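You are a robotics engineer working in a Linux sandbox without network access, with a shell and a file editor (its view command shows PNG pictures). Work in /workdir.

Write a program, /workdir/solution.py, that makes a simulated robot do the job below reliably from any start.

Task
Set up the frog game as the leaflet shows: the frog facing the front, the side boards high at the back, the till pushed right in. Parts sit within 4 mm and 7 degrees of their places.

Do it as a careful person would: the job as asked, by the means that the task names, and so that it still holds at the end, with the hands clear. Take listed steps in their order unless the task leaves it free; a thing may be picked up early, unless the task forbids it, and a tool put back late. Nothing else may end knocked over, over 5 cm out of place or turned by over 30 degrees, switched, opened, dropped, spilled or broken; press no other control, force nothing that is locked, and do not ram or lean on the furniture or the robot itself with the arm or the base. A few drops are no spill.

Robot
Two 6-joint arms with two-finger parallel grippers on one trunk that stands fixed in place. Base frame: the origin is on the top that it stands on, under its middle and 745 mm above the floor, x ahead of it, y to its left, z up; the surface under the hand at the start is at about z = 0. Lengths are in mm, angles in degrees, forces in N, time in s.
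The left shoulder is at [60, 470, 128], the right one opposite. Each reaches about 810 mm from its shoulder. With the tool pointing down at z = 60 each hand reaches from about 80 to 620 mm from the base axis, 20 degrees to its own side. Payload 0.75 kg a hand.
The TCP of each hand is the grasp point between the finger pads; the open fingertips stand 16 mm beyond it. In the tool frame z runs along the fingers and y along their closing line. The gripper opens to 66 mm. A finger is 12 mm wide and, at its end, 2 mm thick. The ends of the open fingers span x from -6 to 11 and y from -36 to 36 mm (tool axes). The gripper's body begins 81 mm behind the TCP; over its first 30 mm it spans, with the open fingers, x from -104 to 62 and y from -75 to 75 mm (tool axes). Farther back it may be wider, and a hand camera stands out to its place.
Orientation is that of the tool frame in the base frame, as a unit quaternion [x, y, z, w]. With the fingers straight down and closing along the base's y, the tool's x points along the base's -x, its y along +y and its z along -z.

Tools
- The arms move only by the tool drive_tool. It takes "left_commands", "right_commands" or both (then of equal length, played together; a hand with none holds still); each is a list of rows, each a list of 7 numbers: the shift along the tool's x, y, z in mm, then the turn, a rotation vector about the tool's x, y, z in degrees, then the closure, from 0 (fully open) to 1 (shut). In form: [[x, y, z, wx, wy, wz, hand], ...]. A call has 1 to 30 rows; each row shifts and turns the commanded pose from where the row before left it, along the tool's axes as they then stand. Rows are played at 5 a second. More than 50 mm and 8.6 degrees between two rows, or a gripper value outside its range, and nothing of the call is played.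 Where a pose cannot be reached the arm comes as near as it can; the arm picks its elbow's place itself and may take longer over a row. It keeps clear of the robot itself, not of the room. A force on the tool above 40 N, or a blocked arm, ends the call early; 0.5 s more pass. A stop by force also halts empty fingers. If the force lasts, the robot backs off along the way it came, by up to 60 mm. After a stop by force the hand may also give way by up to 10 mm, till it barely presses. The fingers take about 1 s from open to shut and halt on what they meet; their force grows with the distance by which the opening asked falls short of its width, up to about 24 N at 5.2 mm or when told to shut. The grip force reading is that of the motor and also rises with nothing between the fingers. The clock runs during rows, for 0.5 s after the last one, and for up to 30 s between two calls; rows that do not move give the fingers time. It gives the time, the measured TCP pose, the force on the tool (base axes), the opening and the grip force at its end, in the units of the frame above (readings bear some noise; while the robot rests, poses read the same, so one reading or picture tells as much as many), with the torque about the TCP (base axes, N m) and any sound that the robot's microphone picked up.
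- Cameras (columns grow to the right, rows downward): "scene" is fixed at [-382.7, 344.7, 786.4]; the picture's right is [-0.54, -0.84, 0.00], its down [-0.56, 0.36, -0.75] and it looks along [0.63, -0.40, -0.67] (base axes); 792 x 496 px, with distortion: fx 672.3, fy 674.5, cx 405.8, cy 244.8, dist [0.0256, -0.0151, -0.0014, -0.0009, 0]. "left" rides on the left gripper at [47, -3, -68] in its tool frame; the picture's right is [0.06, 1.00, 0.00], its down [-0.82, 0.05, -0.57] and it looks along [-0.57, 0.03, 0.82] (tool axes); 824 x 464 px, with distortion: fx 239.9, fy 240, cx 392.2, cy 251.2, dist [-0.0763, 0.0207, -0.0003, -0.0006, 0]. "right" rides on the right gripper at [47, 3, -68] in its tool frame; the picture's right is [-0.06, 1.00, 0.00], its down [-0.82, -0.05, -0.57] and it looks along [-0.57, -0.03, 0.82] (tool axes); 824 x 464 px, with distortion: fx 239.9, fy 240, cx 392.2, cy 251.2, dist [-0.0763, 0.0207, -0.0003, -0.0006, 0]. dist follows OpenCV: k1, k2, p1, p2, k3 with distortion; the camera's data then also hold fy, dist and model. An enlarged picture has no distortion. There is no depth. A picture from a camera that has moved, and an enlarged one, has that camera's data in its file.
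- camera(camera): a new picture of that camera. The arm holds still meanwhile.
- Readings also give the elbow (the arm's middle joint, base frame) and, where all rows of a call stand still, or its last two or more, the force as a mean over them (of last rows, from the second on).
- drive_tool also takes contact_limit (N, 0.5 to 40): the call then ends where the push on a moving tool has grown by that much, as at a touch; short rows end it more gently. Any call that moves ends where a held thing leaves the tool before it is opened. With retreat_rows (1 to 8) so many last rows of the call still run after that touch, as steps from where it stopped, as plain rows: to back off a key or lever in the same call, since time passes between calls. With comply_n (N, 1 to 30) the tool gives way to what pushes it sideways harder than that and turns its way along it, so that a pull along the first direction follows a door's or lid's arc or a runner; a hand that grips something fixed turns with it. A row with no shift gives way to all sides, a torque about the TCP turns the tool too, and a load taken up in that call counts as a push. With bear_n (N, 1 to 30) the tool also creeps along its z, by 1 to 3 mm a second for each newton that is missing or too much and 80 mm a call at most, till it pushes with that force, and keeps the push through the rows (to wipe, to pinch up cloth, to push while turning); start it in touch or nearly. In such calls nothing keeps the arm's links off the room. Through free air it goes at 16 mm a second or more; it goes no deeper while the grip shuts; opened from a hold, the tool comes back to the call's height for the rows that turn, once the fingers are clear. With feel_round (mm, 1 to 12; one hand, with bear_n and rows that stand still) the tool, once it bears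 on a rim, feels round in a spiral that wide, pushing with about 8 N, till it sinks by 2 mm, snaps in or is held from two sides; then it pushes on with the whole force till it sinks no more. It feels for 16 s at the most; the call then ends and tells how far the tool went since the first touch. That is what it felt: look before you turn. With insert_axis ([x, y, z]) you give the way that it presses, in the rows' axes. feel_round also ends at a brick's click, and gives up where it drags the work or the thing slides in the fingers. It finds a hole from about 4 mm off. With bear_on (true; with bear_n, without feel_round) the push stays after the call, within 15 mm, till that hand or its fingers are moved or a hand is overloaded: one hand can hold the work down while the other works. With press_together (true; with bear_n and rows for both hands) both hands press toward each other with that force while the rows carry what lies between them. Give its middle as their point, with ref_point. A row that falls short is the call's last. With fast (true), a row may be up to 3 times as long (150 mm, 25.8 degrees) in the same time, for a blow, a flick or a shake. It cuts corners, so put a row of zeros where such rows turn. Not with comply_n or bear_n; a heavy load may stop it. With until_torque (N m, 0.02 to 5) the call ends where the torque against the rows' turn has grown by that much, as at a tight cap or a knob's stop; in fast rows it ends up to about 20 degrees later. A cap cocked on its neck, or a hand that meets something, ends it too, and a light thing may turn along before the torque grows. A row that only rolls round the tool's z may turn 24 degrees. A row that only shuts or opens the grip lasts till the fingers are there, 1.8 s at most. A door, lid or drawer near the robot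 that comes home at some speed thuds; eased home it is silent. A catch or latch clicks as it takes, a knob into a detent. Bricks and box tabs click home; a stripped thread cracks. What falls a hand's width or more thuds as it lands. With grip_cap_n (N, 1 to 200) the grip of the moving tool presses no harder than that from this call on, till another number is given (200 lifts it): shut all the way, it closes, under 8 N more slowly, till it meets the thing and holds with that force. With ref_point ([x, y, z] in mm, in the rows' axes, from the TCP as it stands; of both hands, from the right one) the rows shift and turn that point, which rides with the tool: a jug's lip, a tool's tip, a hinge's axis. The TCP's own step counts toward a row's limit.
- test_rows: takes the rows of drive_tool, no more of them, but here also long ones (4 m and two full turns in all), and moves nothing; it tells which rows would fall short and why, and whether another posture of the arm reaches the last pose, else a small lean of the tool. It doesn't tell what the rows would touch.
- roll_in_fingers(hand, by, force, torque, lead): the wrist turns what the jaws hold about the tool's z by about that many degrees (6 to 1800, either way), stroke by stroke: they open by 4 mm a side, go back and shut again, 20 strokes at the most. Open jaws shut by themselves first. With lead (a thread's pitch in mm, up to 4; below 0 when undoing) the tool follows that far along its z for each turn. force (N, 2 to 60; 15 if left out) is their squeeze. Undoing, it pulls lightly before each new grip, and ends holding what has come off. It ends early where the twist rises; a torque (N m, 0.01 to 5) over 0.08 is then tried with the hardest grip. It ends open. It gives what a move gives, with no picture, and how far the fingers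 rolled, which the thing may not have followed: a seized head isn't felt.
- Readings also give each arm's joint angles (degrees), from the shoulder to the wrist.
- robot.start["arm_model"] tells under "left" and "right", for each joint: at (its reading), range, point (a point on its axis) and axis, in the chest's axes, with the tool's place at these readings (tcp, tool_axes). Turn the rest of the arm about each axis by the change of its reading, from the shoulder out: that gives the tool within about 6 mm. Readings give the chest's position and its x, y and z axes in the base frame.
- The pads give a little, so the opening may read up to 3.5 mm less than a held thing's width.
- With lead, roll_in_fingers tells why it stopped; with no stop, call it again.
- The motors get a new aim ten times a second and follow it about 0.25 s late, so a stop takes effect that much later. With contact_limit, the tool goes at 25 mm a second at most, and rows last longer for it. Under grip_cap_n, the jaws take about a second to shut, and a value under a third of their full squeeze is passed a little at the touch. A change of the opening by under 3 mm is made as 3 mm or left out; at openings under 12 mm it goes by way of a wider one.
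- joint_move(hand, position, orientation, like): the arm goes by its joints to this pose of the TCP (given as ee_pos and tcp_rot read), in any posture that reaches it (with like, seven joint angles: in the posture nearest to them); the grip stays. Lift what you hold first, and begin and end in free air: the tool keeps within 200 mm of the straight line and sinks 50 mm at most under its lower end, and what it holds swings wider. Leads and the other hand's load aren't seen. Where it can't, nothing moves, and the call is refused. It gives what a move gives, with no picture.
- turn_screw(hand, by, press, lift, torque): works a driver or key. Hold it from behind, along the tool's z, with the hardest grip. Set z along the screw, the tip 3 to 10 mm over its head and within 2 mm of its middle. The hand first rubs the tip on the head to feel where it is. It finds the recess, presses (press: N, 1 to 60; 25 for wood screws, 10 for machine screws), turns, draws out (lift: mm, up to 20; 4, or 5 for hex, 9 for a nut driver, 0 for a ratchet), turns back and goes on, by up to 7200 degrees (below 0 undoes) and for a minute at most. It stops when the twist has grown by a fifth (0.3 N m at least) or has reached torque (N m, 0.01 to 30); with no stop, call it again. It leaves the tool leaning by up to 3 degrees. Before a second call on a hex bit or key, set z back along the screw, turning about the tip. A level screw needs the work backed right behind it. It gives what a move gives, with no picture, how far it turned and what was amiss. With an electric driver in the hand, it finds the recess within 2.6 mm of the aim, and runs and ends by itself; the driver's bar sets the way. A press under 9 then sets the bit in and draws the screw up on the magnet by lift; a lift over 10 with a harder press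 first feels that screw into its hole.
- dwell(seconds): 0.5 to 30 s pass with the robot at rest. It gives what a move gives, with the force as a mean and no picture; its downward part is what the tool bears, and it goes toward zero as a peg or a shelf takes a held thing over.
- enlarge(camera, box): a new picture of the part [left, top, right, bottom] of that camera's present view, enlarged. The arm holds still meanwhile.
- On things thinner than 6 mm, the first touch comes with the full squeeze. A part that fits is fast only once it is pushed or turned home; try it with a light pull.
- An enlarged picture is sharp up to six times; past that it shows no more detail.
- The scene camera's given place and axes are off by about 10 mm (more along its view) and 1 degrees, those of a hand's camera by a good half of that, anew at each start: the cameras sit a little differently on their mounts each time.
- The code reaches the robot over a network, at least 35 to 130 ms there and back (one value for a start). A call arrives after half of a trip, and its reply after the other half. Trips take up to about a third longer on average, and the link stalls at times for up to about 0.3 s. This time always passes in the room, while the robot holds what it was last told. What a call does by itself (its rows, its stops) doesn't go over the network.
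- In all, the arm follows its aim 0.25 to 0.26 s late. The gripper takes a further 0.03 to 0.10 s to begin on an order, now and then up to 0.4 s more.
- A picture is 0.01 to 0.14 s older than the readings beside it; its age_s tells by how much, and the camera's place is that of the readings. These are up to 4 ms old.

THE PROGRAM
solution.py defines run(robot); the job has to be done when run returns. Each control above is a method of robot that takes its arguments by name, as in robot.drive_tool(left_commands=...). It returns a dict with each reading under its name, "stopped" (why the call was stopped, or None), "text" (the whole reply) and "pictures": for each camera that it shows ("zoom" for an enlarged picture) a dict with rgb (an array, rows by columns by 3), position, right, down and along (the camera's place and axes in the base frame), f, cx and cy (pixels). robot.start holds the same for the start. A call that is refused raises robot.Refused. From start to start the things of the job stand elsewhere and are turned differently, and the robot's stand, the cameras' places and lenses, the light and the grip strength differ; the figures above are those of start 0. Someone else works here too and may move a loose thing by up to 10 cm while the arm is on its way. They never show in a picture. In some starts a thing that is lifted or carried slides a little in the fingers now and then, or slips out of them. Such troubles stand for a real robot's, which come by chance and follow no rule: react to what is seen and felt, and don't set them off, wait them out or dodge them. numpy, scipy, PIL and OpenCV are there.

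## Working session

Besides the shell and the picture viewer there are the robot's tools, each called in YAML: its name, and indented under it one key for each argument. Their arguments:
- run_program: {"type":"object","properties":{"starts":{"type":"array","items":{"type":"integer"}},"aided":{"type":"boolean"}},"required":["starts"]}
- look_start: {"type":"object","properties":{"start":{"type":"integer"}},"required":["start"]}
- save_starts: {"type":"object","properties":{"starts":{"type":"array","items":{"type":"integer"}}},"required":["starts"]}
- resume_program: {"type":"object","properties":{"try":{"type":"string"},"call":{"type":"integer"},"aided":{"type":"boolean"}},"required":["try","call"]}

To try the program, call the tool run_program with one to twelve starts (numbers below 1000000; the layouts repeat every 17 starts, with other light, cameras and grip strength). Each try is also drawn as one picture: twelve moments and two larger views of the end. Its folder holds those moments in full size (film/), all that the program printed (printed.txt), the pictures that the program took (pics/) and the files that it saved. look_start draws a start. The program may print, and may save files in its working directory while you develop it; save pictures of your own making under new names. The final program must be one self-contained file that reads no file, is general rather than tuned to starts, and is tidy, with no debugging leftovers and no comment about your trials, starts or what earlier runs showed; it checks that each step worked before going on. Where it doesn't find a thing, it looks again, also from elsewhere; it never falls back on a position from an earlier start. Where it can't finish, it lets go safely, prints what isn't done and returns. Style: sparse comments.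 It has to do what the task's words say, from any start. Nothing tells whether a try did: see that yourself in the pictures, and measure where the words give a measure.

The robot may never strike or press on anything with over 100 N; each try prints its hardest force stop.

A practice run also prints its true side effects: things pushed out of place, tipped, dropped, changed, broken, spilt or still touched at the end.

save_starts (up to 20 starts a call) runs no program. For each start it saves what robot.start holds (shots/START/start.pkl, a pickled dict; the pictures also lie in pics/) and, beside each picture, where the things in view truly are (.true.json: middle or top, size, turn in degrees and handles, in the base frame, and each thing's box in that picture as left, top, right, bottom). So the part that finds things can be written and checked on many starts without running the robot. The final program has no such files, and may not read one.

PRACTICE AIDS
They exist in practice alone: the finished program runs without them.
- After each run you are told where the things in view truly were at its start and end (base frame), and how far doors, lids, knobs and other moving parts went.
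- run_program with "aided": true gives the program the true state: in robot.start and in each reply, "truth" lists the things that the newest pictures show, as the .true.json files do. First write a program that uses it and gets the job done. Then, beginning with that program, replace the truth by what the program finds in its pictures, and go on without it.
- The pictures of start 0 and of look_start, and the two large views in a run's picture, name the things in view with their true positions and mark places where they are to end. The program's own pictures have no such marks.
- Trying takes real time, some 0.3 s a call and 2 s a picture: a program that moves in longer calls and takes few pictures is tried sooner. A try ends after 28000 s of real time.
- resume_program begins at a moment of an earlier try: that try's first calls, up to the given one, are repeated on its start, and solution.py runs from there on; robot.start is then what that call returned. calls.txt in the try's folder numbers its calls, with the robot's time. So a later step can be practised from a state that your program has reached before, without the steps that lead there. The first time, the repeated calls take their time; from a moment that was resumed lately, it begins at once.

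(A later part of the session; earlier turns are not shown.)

View /tmp/m0.png

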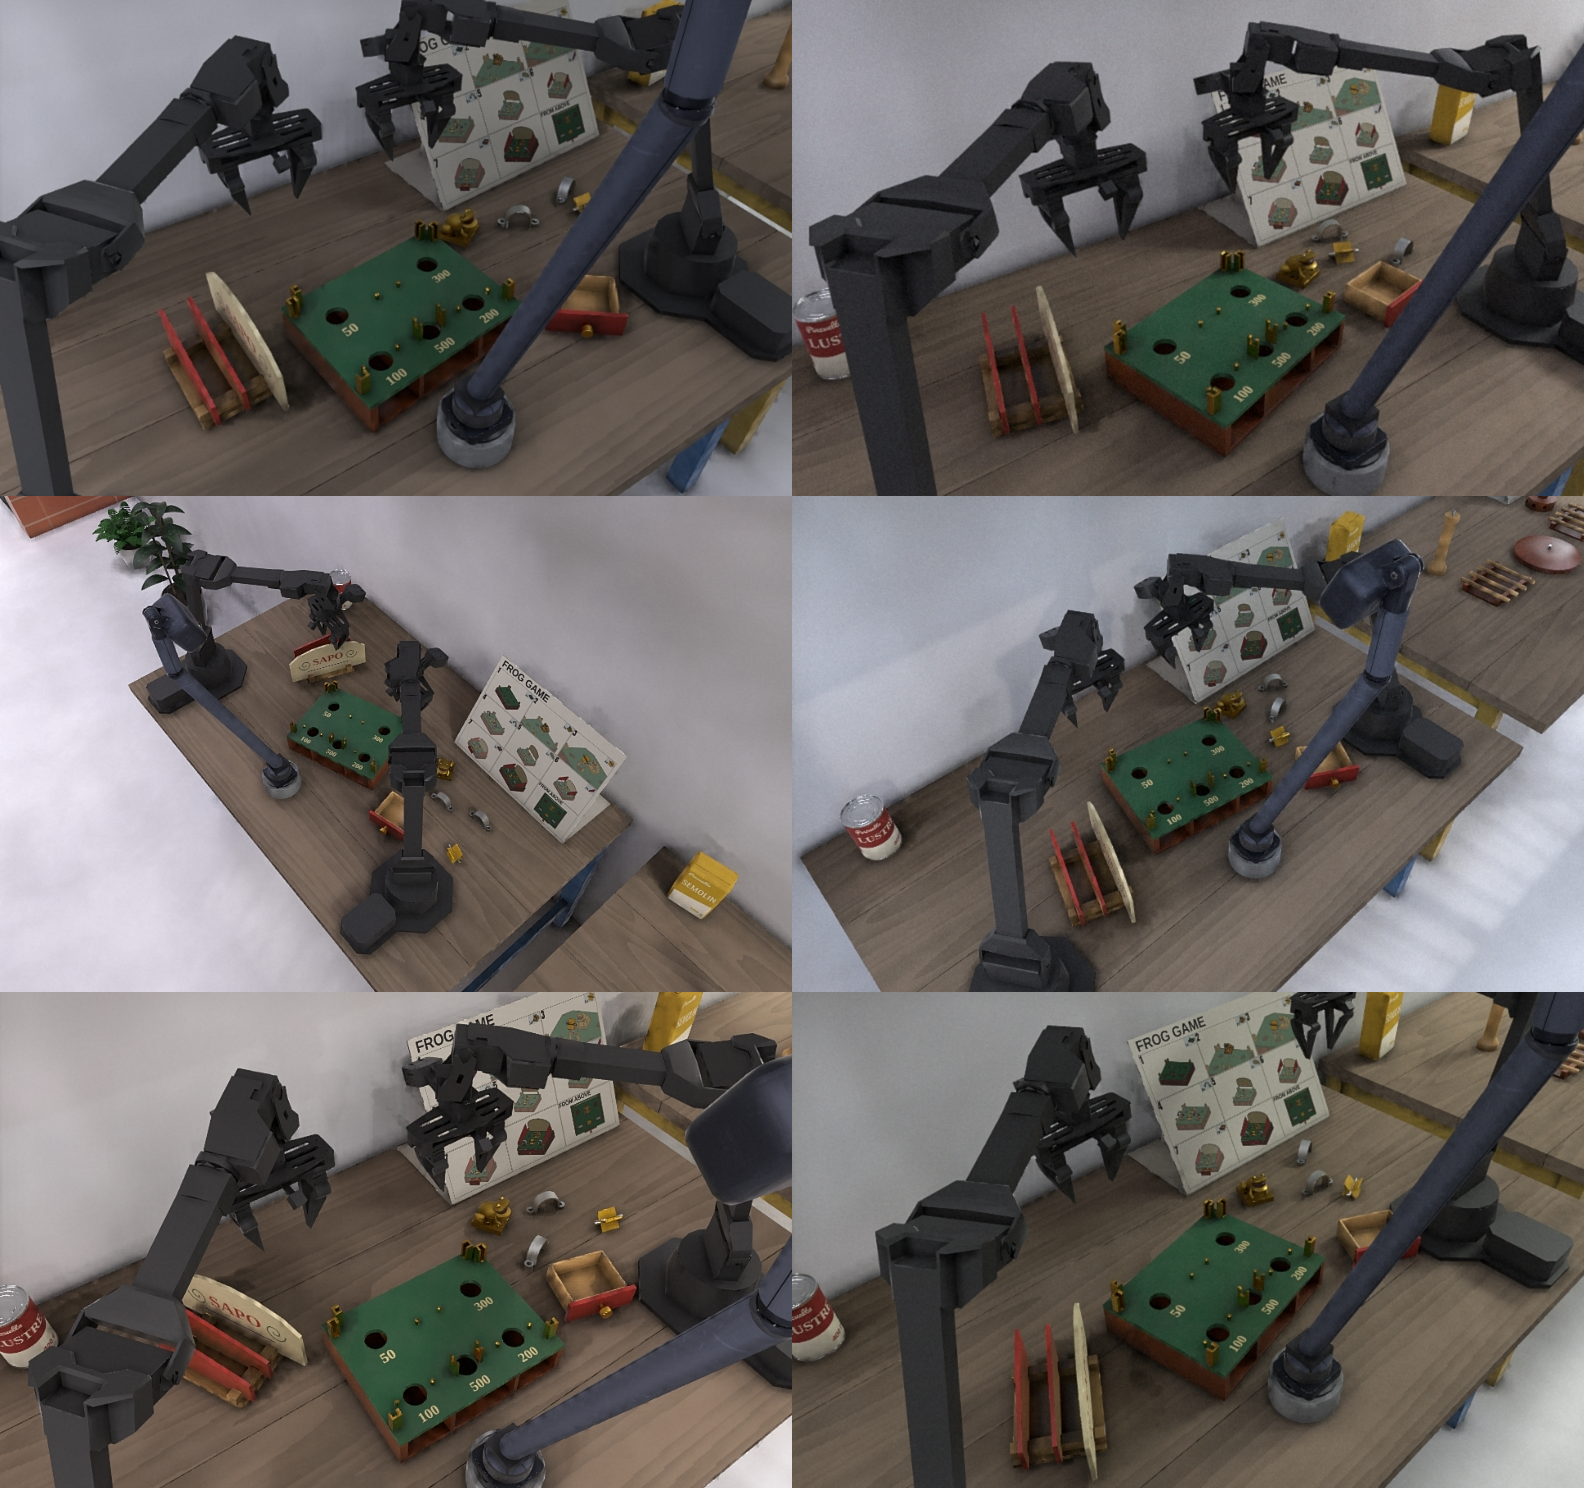

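View /tmp/m1.png

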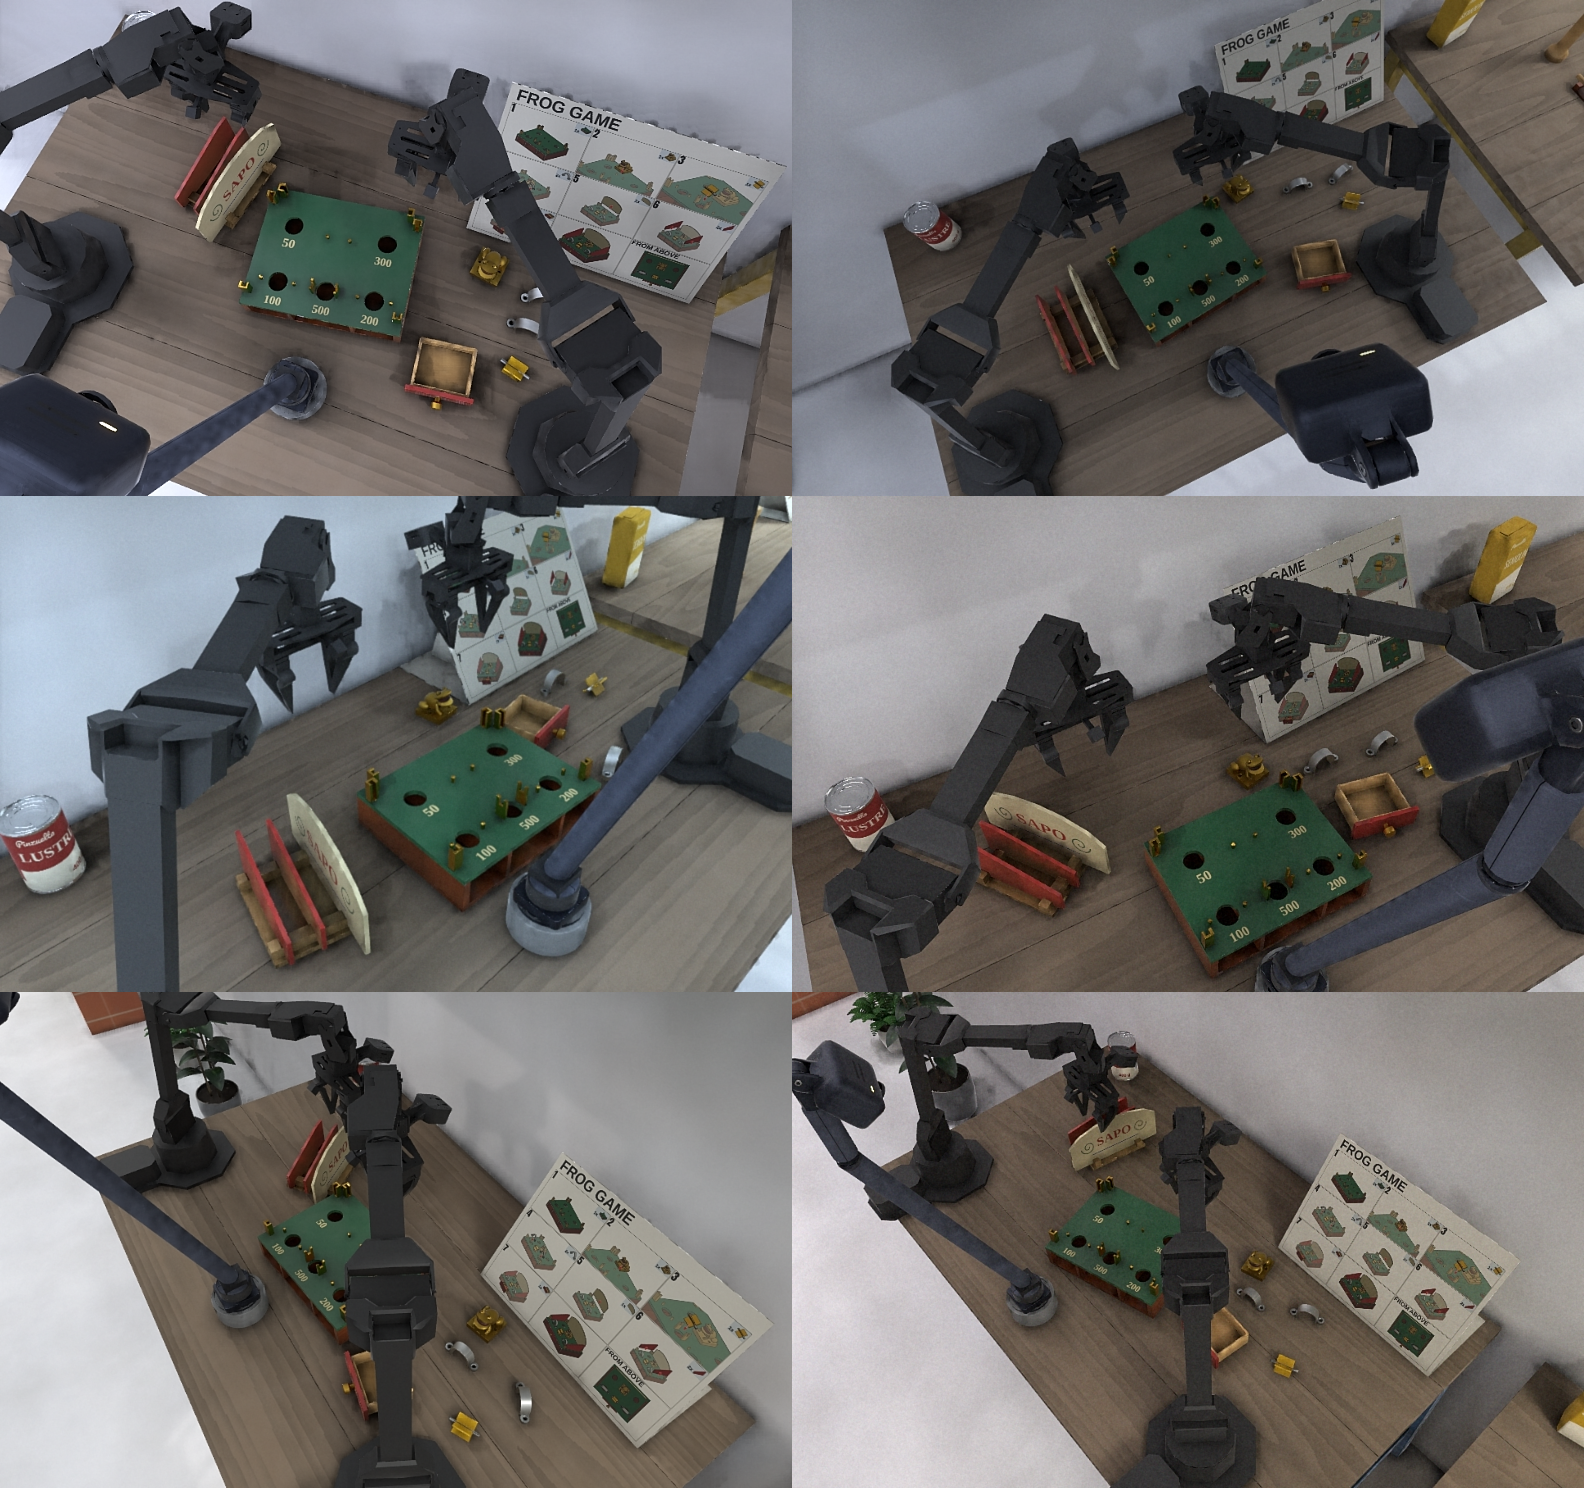

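View /tmp/m2.png

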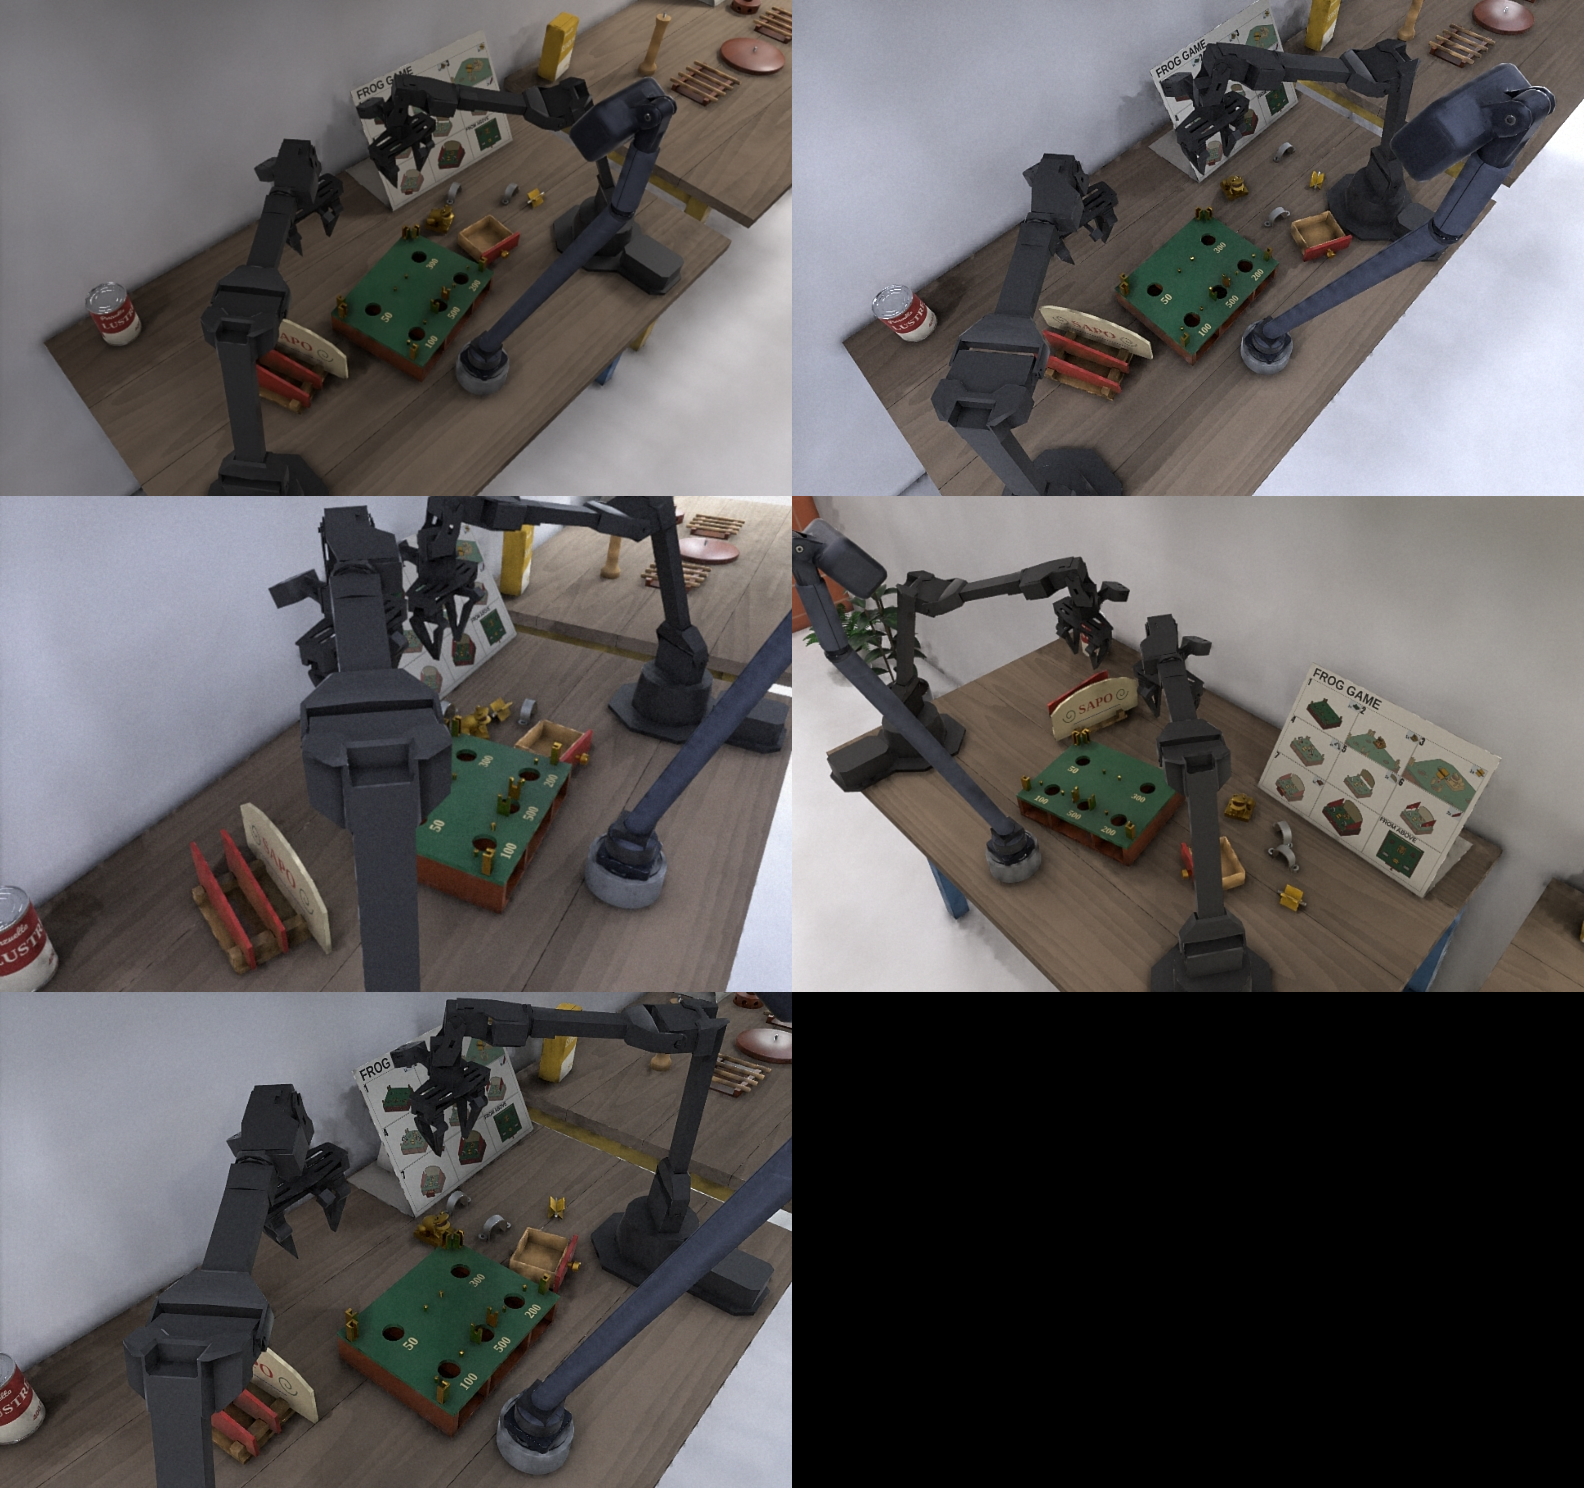

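```bash
cd /workdir; cat > solution.py <<'E'
from PIL import Image
def run(robot):
    T=robot.start['truth']
    print(T)
    T = T['things'] if isinstance(T,dict) else T
    for t in T:
        if t['name']=='game leaflet':
            b=t['box'] if 'box' in t else None
    def z(box,name):
        r=robot.enlarge(camera='scene',box=box)
        p=r['pictures']['zoom']
        print(name,r['text'],{k:(v if k!='rgb' else v.shape) for k,v in p.items()})
        Image.fromarray(p['rgb']).save(name+'.png')
    z([460,160,720,410],'all')
    for i,(x,y) in enumerate([(480,170),(550,200),(620,235),(460,235),(530,270),(600,300)]):
        z([x,y,x+110,y+100],f'p{i}')
    z([210,230,410,380],'cab')
    z([370,280,540,430],'parts')
    z([230,160,370,260],'boards')
E
```

```text
(no output)
```

run_program:
  starts: [15]
  aided: true

```text
start 15: the program ran to its end; ended at 3 s after 10 calls; force stops 0; side effects: none; picture: runs/002_start15/film.png
truly, at the start (base frame, mm): frog game cabinet middle [221.0, -15.0, 48.0], turned -78.0 degrees; arched back board middle [398.0, 210.0, 66.0], turned -10.0 degrees; sloping side board middle [412.0, 293.0, 46.0], turned -10.0 degrees; little bridge middle [364.0, -390.0, 19.0], turned -92.0 degrees; sloping side board middle [405.0, 252.0, 46.0], turned -10.0 degrees; little bridge middle [414.0, -350.0, 19.0], turned -117.0 degrees; brass frog middle [411.0, -238.0, 29.0], turned -67.0 degrees; paddle wheel middle [296.0, -460.0, 15.0], turned 10.0 degrees; token till middle [241.0, -300.0, 21.0], turned -116.0 degrees; board rest middle [405.0, 252.0, 12.0], turned -100.0 degrees; game leaflet middle [578.0, -434.0, 133.0], turned -93.0 degrees
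truly, at the end (base frame, mm): frog game cabinet middle [221.0, -15.0, 48.0], turned -78.0 degrees; arched back board middle [398.0, 210.0, 66.0], turned -10.0 degrees; sloping side board middle [412.0, 293.0, 46.0], turned -10.0 degrees; little bridge middle [364.0, -390.0, 19.0], turned -92.0 degrees; sloping side board middle [405.0, 252.0, 46.0], turned -10.0 degrees; little bridge middle [414.0, -350.0, 19.0], turned -117.0 degrees; brass frog middle [411.0, -238.0, 29.0], turned -67.0 degrees; paddle wheel middle [296.0, -460.0, 15.0], turned 10.0 degrees; token till middle [241.0, -300.0, 21.0], turned -116.0 degrees; board rest middle [405.0, 252.0, 12.0], turned -100.0 degrees; game leaflet middle [578.0, -434.0, 133.0], turned -93.0 degrees
, 'age_s': 0.136, 'rgb': (498, 792, 3)}
p1 5.00 times; it has an f, cx and cy of its own {'position': array([-402.9, -865. , 1062. ]), 'right': array([ 0.6826, -0.7308,  0.    ]), 'down': array([-0.4795, -0.4479, -0.7547]), 'along': array([ 0.5515,  0.5151, -0.6561]), 'f': 3363.0, 'cx': -598.7, 'cy': 222.6, 'age_s': 0.13, 'rgb': (498, 792, 3)}
p2 5.01 times; it has an f, cx and cy of its own {'position': array([-402.9, -865. , 1062. ]), 'right': array([ 0.6826, -0.7308,  0.    ]), 'down': array([-0.4795, -0.4479, -0.7547]), 'along': array([ 0.5515,  0.5151, -0.6561]), 'f': 3368.6, 'cx': -949.1, 'cy': 48.1, 'age_s': 0.137, 'rgb': (498, 792, 3)}
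p3 5.00 times; it has an f, cx and cy of its own {'position': array([-402.9, -865. , 1062. ]), 'right': array([ 0.6826, -0.7308,  0.    ]), 'down': array([-0.4795, -0.4479, -0.7547]), 'along': array([ 0.5515,  0.5151, -0.6561]), 'f': 3360.3, 'cx': -149.6, 'cy': 48.8, 'age_s': 0.122, 'rgb': (498, 792, 3)}
p4 5.00 times; it has an f, cx and cy of its own {'position': array([-402.9, -865. , 1062. ]), 'right': array([ 0.6826, -0.7308,  0.    ]), 'down': array([-0.4795, -0.4479, -0.7547]), 'along': array([ 0.5515,  0.5151, -0.6561]), 'f': 3363.0, 'cx': -499.3, 'cy': -125.8, 'age_s': 0.129, 'rgb': (498, 792, 3)}
p5 5.01 times; it has an f, cx and cy of its own {'position': array([-402.9, -865. , 1062. ]), 'right': array([ 0.6826, -0.7308,  0.    ]), 'down': array([-0.4795, -0.4479, -0.7547]), 'along': array([ 0.5515,  0.5151, -0.6561]), 'f': 3365.8, 'cx': -848.4, 'cy': -275.3, 'age_s': 0.113, 'rgb': (498, 792, 3)}
cab 3.33 times; it has an f, cx and cy of its own {'position': array([-402.9, -865. , 1062. ]), 'right': array([ 0.6826, -0.7308,  0.    ]), 'down': array([-0.4795, -0.4479, -0.7547]), 'along': array([ 0.5515,  0.5151, -0.6561]), 'f': 2240.2, 'cx': 714.1, 'cy': 49.1, 'age_s': 0.118, 'rgb': (498, 792, 3)}
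parts 3.33 times; it has an f, cx and cy of its own {'position': array([-402.9, -865. , 1062. ]), 'right': array([ 0.6826, -0.7308,  0.    ]), 'down': array([-0.4795, -0.4479, -0.7547]), 'along': array([ 0.5515,  0.5151, -0.6561]), 'f': 2241.5, 'cx': 231.9, 'cy': -117.1, 'age_s': 0.118, 'rgb': (498, 792, 3)}
boards 5.00 times; it has an f, cx and cy of its own {'position': array([-402.9, -865. , 1062. ]), 'right': array([ 0.6826, -0.7308,  0.    ]), 'down': array([-0.4795, -0.4479, -0.7547]), 'along': array([ 0.5515,  0.5151, -0.6561]), 'f': 3363.0, 'cx': 923.9, 'cy': 422.2, 'age_s': 0.113, 'rgb': (498, 792, 3)}
```

```bash
cd /workdir; ls -R runs/002_start15; head -c 2500 runs/002_start15/printed.txt
```

```text
runs/002_start15:
all.png
boards.png
cab.png
calls.txt
film
film.png
p0.png
p1.png
p2.png
p3.png
p4.png
p5.png
parts.png
pics
printed.txt
solution.py

runs/002_start15/film:
00_0s.png
01_0s.png
02_0s.png
03_0s.png
04_0s.png
05_0s.png
06_3s.png
07_3s.png
08_3s.png
09_3s.png
10_3s.png
11_3s.png

runs/002_start15/pics:
000_left.json
000_left.png
000_right.json
000_right.png
000_scene.json
000_scene.png
001_zoom.json
001_zoom.png
002_zoom.json
002_zoom.png
003_zoom.json
003_zoom.png
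004_zoom.json
004_zoom.png
005_zoom.json
005_zoom.png
006_zoom.json
006_zoom.png
007_zoom.json
007_zoom.png
008_zoom.json
008_zoom.png
009_zoom.json
009_zoom.png
010_zoom.json
010_zoom.png
[{'name': 'frog game cabinet', 'centre': [221.0, -15.0, 48.0], 'size': [280.0, 220.0, 96.0], 'yaw': -78.0, 'tilt': 0, 'foot_top_z': [0.0, 96.0]}, {'name': 'arched back board', 'centre': [398.0, 210.0, 66.0], 'size': [236.0, 6.0, 115.0], 'yaw': -10.0, 'tilt': 0, 'foot_top_z': [9.0, 124.0]}, {'name': 'sloping side board', 'centre': [412.0, 293.0, 46.0], 'size': [172.0, 6.0, 75.0], 'yaw': -10.0, 'tilt': 0, 'foot_top_z': [9.0, 84.0]}, {'name': 'little bridge', 'centre': [364.0, -390.0, 19.0], 'size': [74.0, 18.0, 38.0], 'yaw': -92.0, 'tilt': 0, 'foot_top_z': [0.0, 39.0]}, {'name': 'sloping side board', 'centre': [405.0, 252.0, 46.0], 'size': [172.0, 6.0, 75.0], 'yaw': -10.0, 'tilt': 0, 'foot_top_z': [9.0, 84.0]}, {'name': 'little bridge', 'centre': [414.0, -350.0, 19.0], 'size': [74.0, 18.0, 38.0], 'yaw': -117.0, 'tilt': 0, 'foot_top_z': [0.0, 39.0]}, {'name': 'brass frog', 'centre': [411.0, -238.0, 29.0], 'size': [54.0, 61.0, 57.0], 'yaw': -67.0, 'tilt': 0, 'foot_top_z': [0.0, 57.0]}, {'name': 'paddle wheel', 'centre': [296.0, -460.0, 15.0], 'size': [29.0, 29.0, 58.0], 'yaw': 10.0, 'tilt': 90, 'foot_top_z': [0.0, 29.0]}, {'name': 'token till', 'centre': [241.0, -300.0, 21.0], 'size': [116.0, 112.0, 42.0], 'yaw': -116.0, 'tilt': 0, 'foot_top_z': [0.0, 42.0]}, {'name': 'board rest', 'centre': [405.0, 252.0, 12.0], 'size': [120.0, 150.0, 24.0], 'yaw': -100.0, 'tilt': 0, 'foot_top_z': [0.0, 24.0]}, {'name': 'game leaflet', 'centre': [578.0, -434.0, 133.0], 'size': [420.0, 193.0, 265.0], 'yaw': -93.0, 'tilt': 0, 'foot_top_z': [0.0, 265.0]}]
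all 2.00 times; it has an f, cx and cy of its own {'position': array([-402.9, -865. , 1062. ]), 'right': array([ 0.6826, -0.7308,  0.    ]), 'down': array([-0.4795, -0.4479, -0.7547]), 'along': array([ 0.5515,  0.5151, -0.6561]), 'f': 1345.0, 'cx': 28.5, 'cy': 168.8, 'age_s': 0.128, 'rgb': (498, 792, 3)}
p0 5.00 times; it has an f, cx and cy of its own {'position': array([-402.9, -865. , 1062. ]), 'right': array([ 0.6826, -0.7308,  0.    ]), 'down': array([-0.4795, -0.4479, -0.7547]), 'along': array([ 0.5515,  0.5151, -0.6561]), 'f': 3363.0, 'cx': -249.8, 'cy': 372.4, 'age_s': 0.136, 'rgb': (498, 792, 3)}
p1 5.00 times; it has an f, cx and cy of its own {'position': array([-402.9, -865. , 1062. ]), 'right': array([ 0.6826, -0.7308,  0.    ]), 'down': array([-0.4795, -0.4479, -0.7547]), 'along': array([ 0.5515,  0.5151, -0.6561]), 'f': 3363.0, 'cx': -598.7, 'cy': 222.6, 'age_s': 0.13, 'rgb': (498, 792, 3)}
p2 5.01 times; it has 
```

View /workdir/runs/002_start15/film.png

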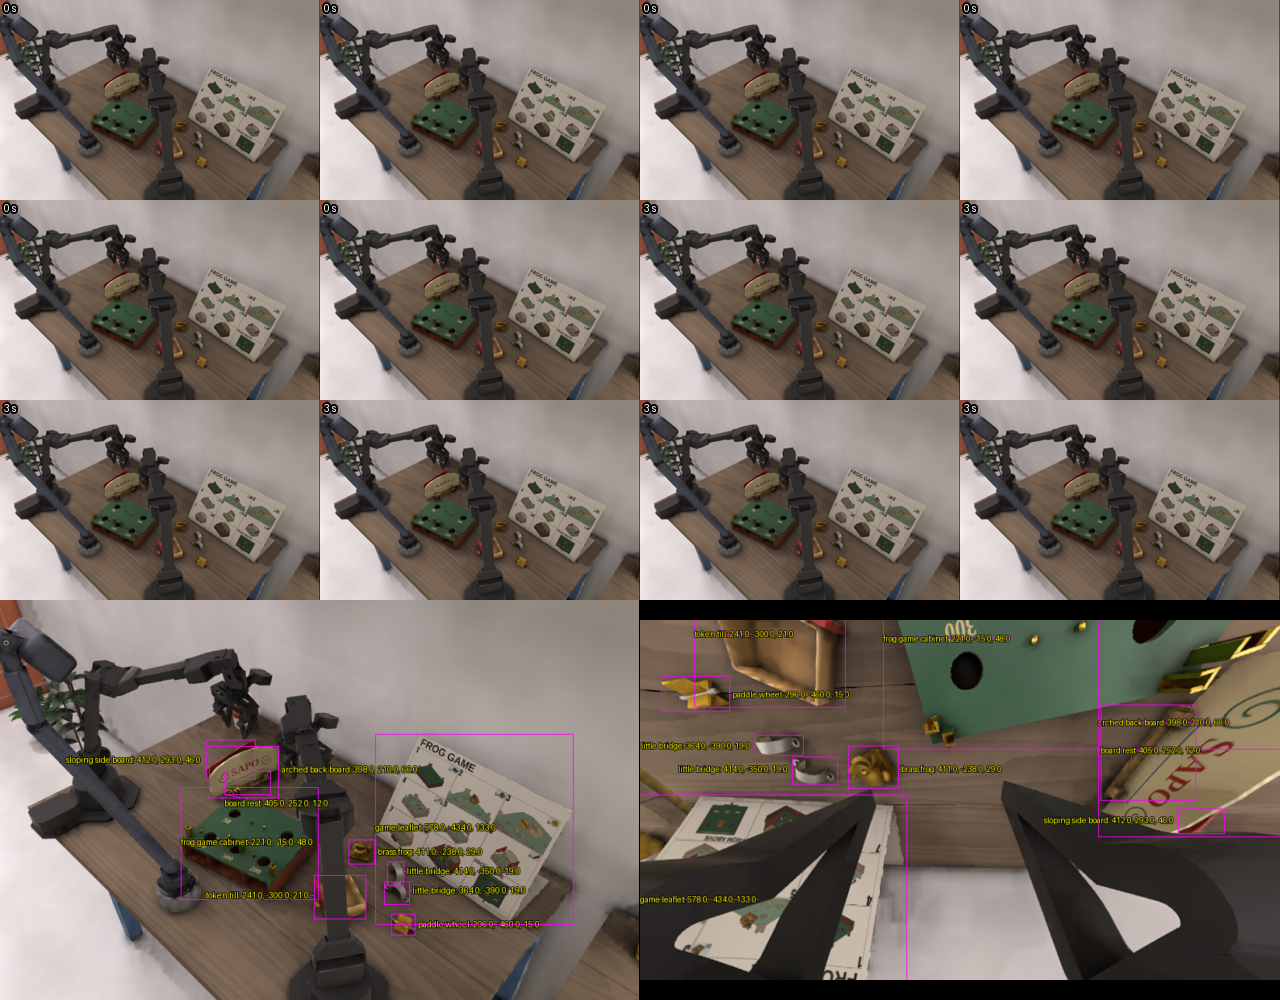

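```bash
cd /workdir; mkdir -p tools; cat > tools/mont.py <<'E'
import sys
from PIL import Image, ImageDraw
# mont.py out cols scale files...
out=sys.argv[1]; cols=int(sys.argv[2]); sc=float(sys.argv[3]); fs=sys.argv[4:]
ims=[Image.open(f).convert('RGB') for f in fs]
ims=[i.resize((int(i.width*sc),int(i.height*sc)),Image.LANCZOS) for i in ims]
w=max(i.width for i in ims); h=max(i.height for i in ims)
rows=(len(ims)+cols-1)//cols
W=Image.new('RGB',(w*cols,h*rows))
d=ImageDraw.Draw(W)
for k,i in enumerate(ims):
    W.paste(i,((k%cols)*w,(k//cols)*h))
    d.text(((k%cols)*w+3,(k//cols)*h+3),'/'.join(fs[k].split('/')[-1:]),fill=(255,255,0))
W.save(out)
E
cd runs/002_start15; python3 ../../tools/mont.py /tmp/a.png 2 1 p0.png p1.png p2.png p3.png p4.png p5.png;  python3 ../../tools/mont.py /tmp/b.png 2 1 all.png cab.png parts.png boards.png
```

```text
(no output)
```

View /tmp/a.png

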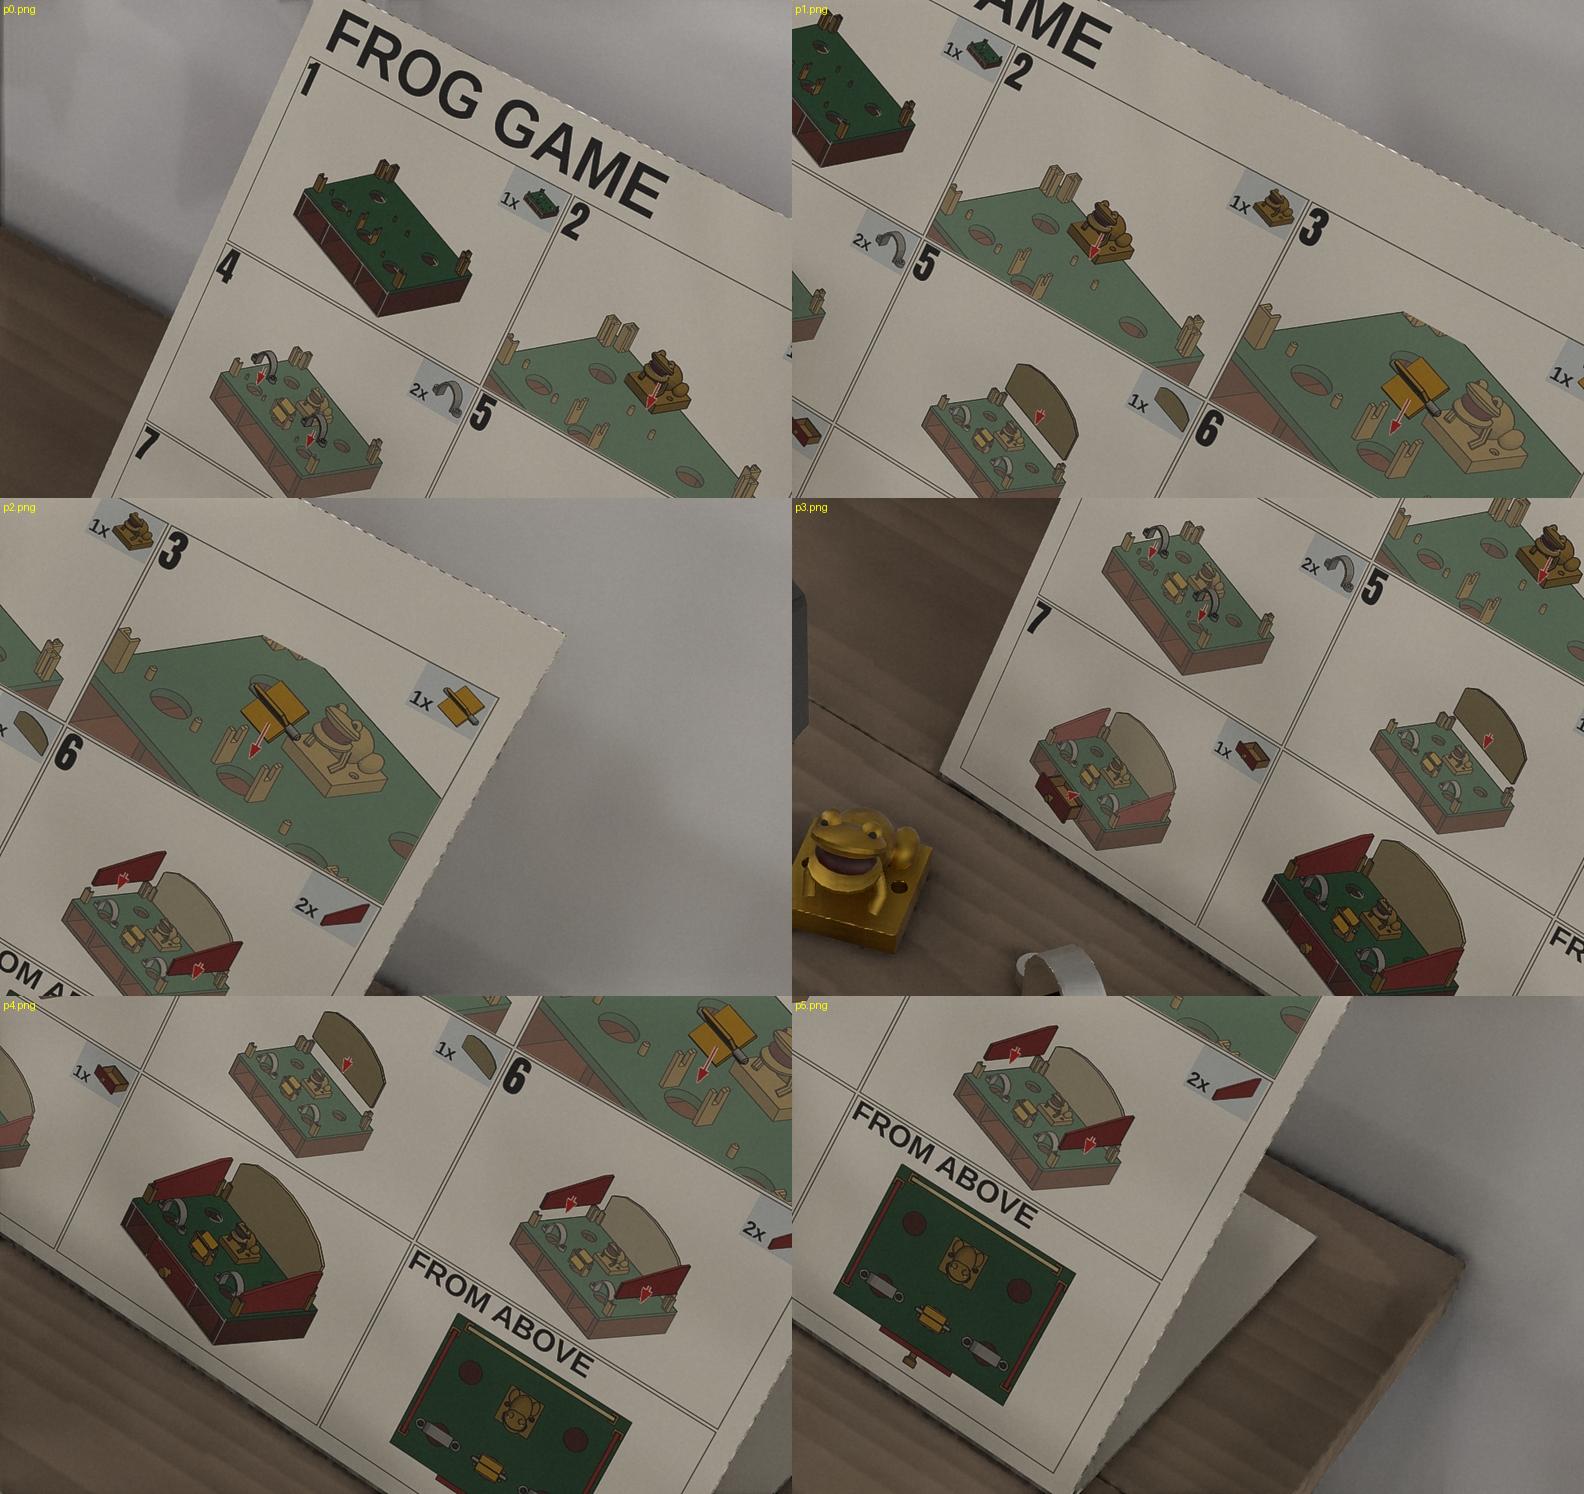

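View /tmp/b.png

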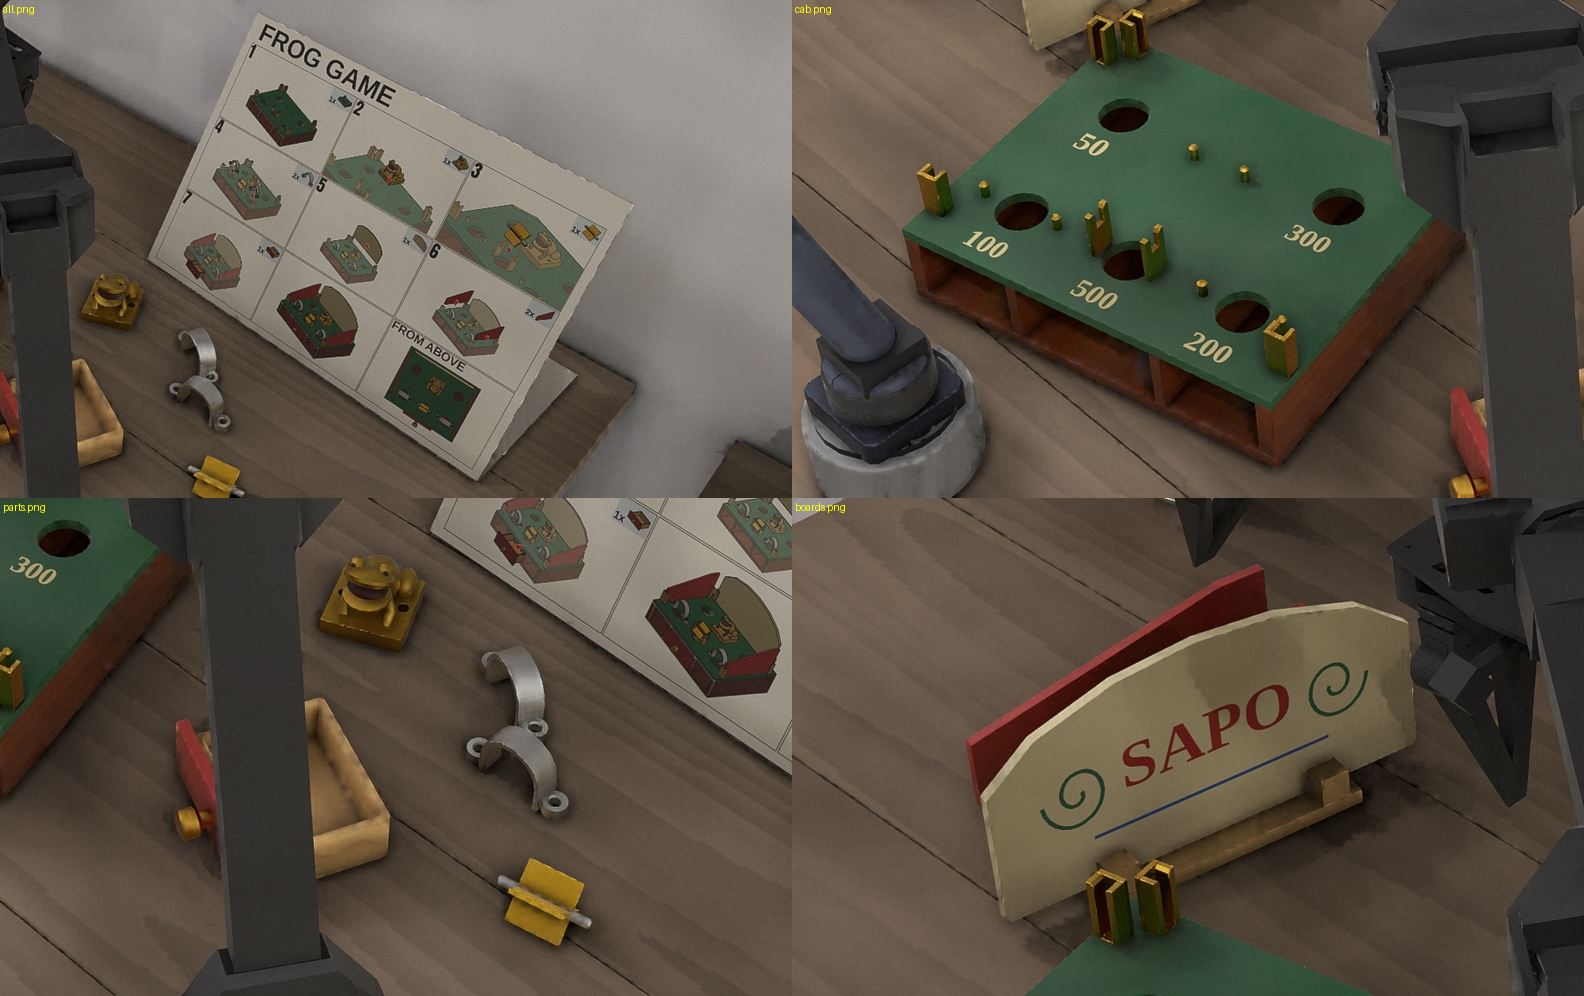

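```bash
cd /workdir
cat > solution.py <<'E'
import numpy as np, pickle, os, sys
from scipy.spatial.transform import Rotation as Rot
def pose(r,h):
    return np.array(r[h+'_ee_pos'],float), Rot.from_quat(r[h+'_tcp_rot']).as_matrix()
def down(yaw,pitch=0):
    return Rot.from_euler('z',yaw,degrees=True).as_matrix()@Rot.from_euler('y',pitch,degrees=True).as_matrix()@np.diag([-1.,1,-1])
def run(robot):
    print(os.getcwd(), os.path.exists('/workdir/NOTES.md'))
    st={'r':robot.start}
    cmd={h:pose(robot.start,h) for h in ('left','right')}
    grip={'left':0,'right':0}
    def rep(h,tag=''):
        r=st['r']; p,R=pose(r,h)
        print(tag,h,'t',r['t'],'err',np.round(p-cmd[h][0],1),np.round(Rot.from_matrix(R@cmd[h][1].T).as_rotvec(degrees=True),2),'F',r[h+'_contact_force'],r['stopped'],r[h+'_joint angles'],list(r['pictures']))
    def go(h,p,R,extra=2):
        p0,R0=cmd[h]; p=np.array(p,float)
        w=Rot.from_matrix(R0.T@R).as_rotvec(degrees=True)
        n=int(max(1,np.ceil(np.linalg.norm(p-p0)/30),np.ceil(np.linalg.norm(w)/8)))
        rows=[]; Rk=R0
        for k in range(n):
            rows.append(list(Rk.T@(p-p0)/n)+list(w/n)+[grip[h]])
            Rk=Rk@Rot.from_rotvec(w/n,degrees=True).as_matrix()
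        rows+=[[0]*6+[grip[h]]]*extra
        st['r']=robot.drive_tool(**{h+'_commands':[[float(x) for x in r] for r in rows]})
        cmd[h]=(p,R); rep(h)
    p,R=cmd['right']
    go('right',p,R); print(st['r']['text']); go('right',p,R); go('right',p,R)
    go('left',[330,300,260],down(0))
    go('right',[300,-15,200],down(12))
    robot.camera(camera='right')
    p,R=cmd['right']
    go('right',p,R); go('right',p,R)
    for d in ([1,0,0],)*5+([-1,0,0],)*8+([0,1,0],)*5+([0,-1,0],)*8+([0,0,1],)*6+([0,0,-1],)*8:
        p=p+d; go('right',p,R,1)
    def shots(h,boxes=()):
        r=robot.camera(camera=h)
        for b in boxes: robot.enlarge(camera=h,box=b)
    Q=[[140,0,400,146],[400,0,660,146],[140,130,400,276],[400,130,660,276]]
    go('right',[200,-15,200],down(12,20)); shots('right',Q)
    go('right',[170,-15,140],down(12,20)); shots('right',Q)
    go('right',[280,0,140],down(12,20)); shots('right',Q)
    go('right',[200,-115,150],down(12,20)); shots('right',Q)
    go('right',[310,-100,150],down(12,20)); shots('right',Q)
    go('right',[300,-260,150],down(0,0)); shots('right')
    go('right',[400,-238,100],down(0,0)); shots('right',[[260,60,520,206]])
    go('right',[380,-370,80],down(0,0)); shots('right',[[260,60,520,206]])
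    go('right',[296,-460,70],down(0,0)); shots('right',[[260,60,520,206]])
    go('right',[241,-300,110],down(-26,10)); shots('right',Q)
    go('right',[241,-300,200],down(0,0))
    print(robot.test_rows(right_commands=[[200,250,150,0,0,0,0]])['text'])
E
```

```text
(no output)
```

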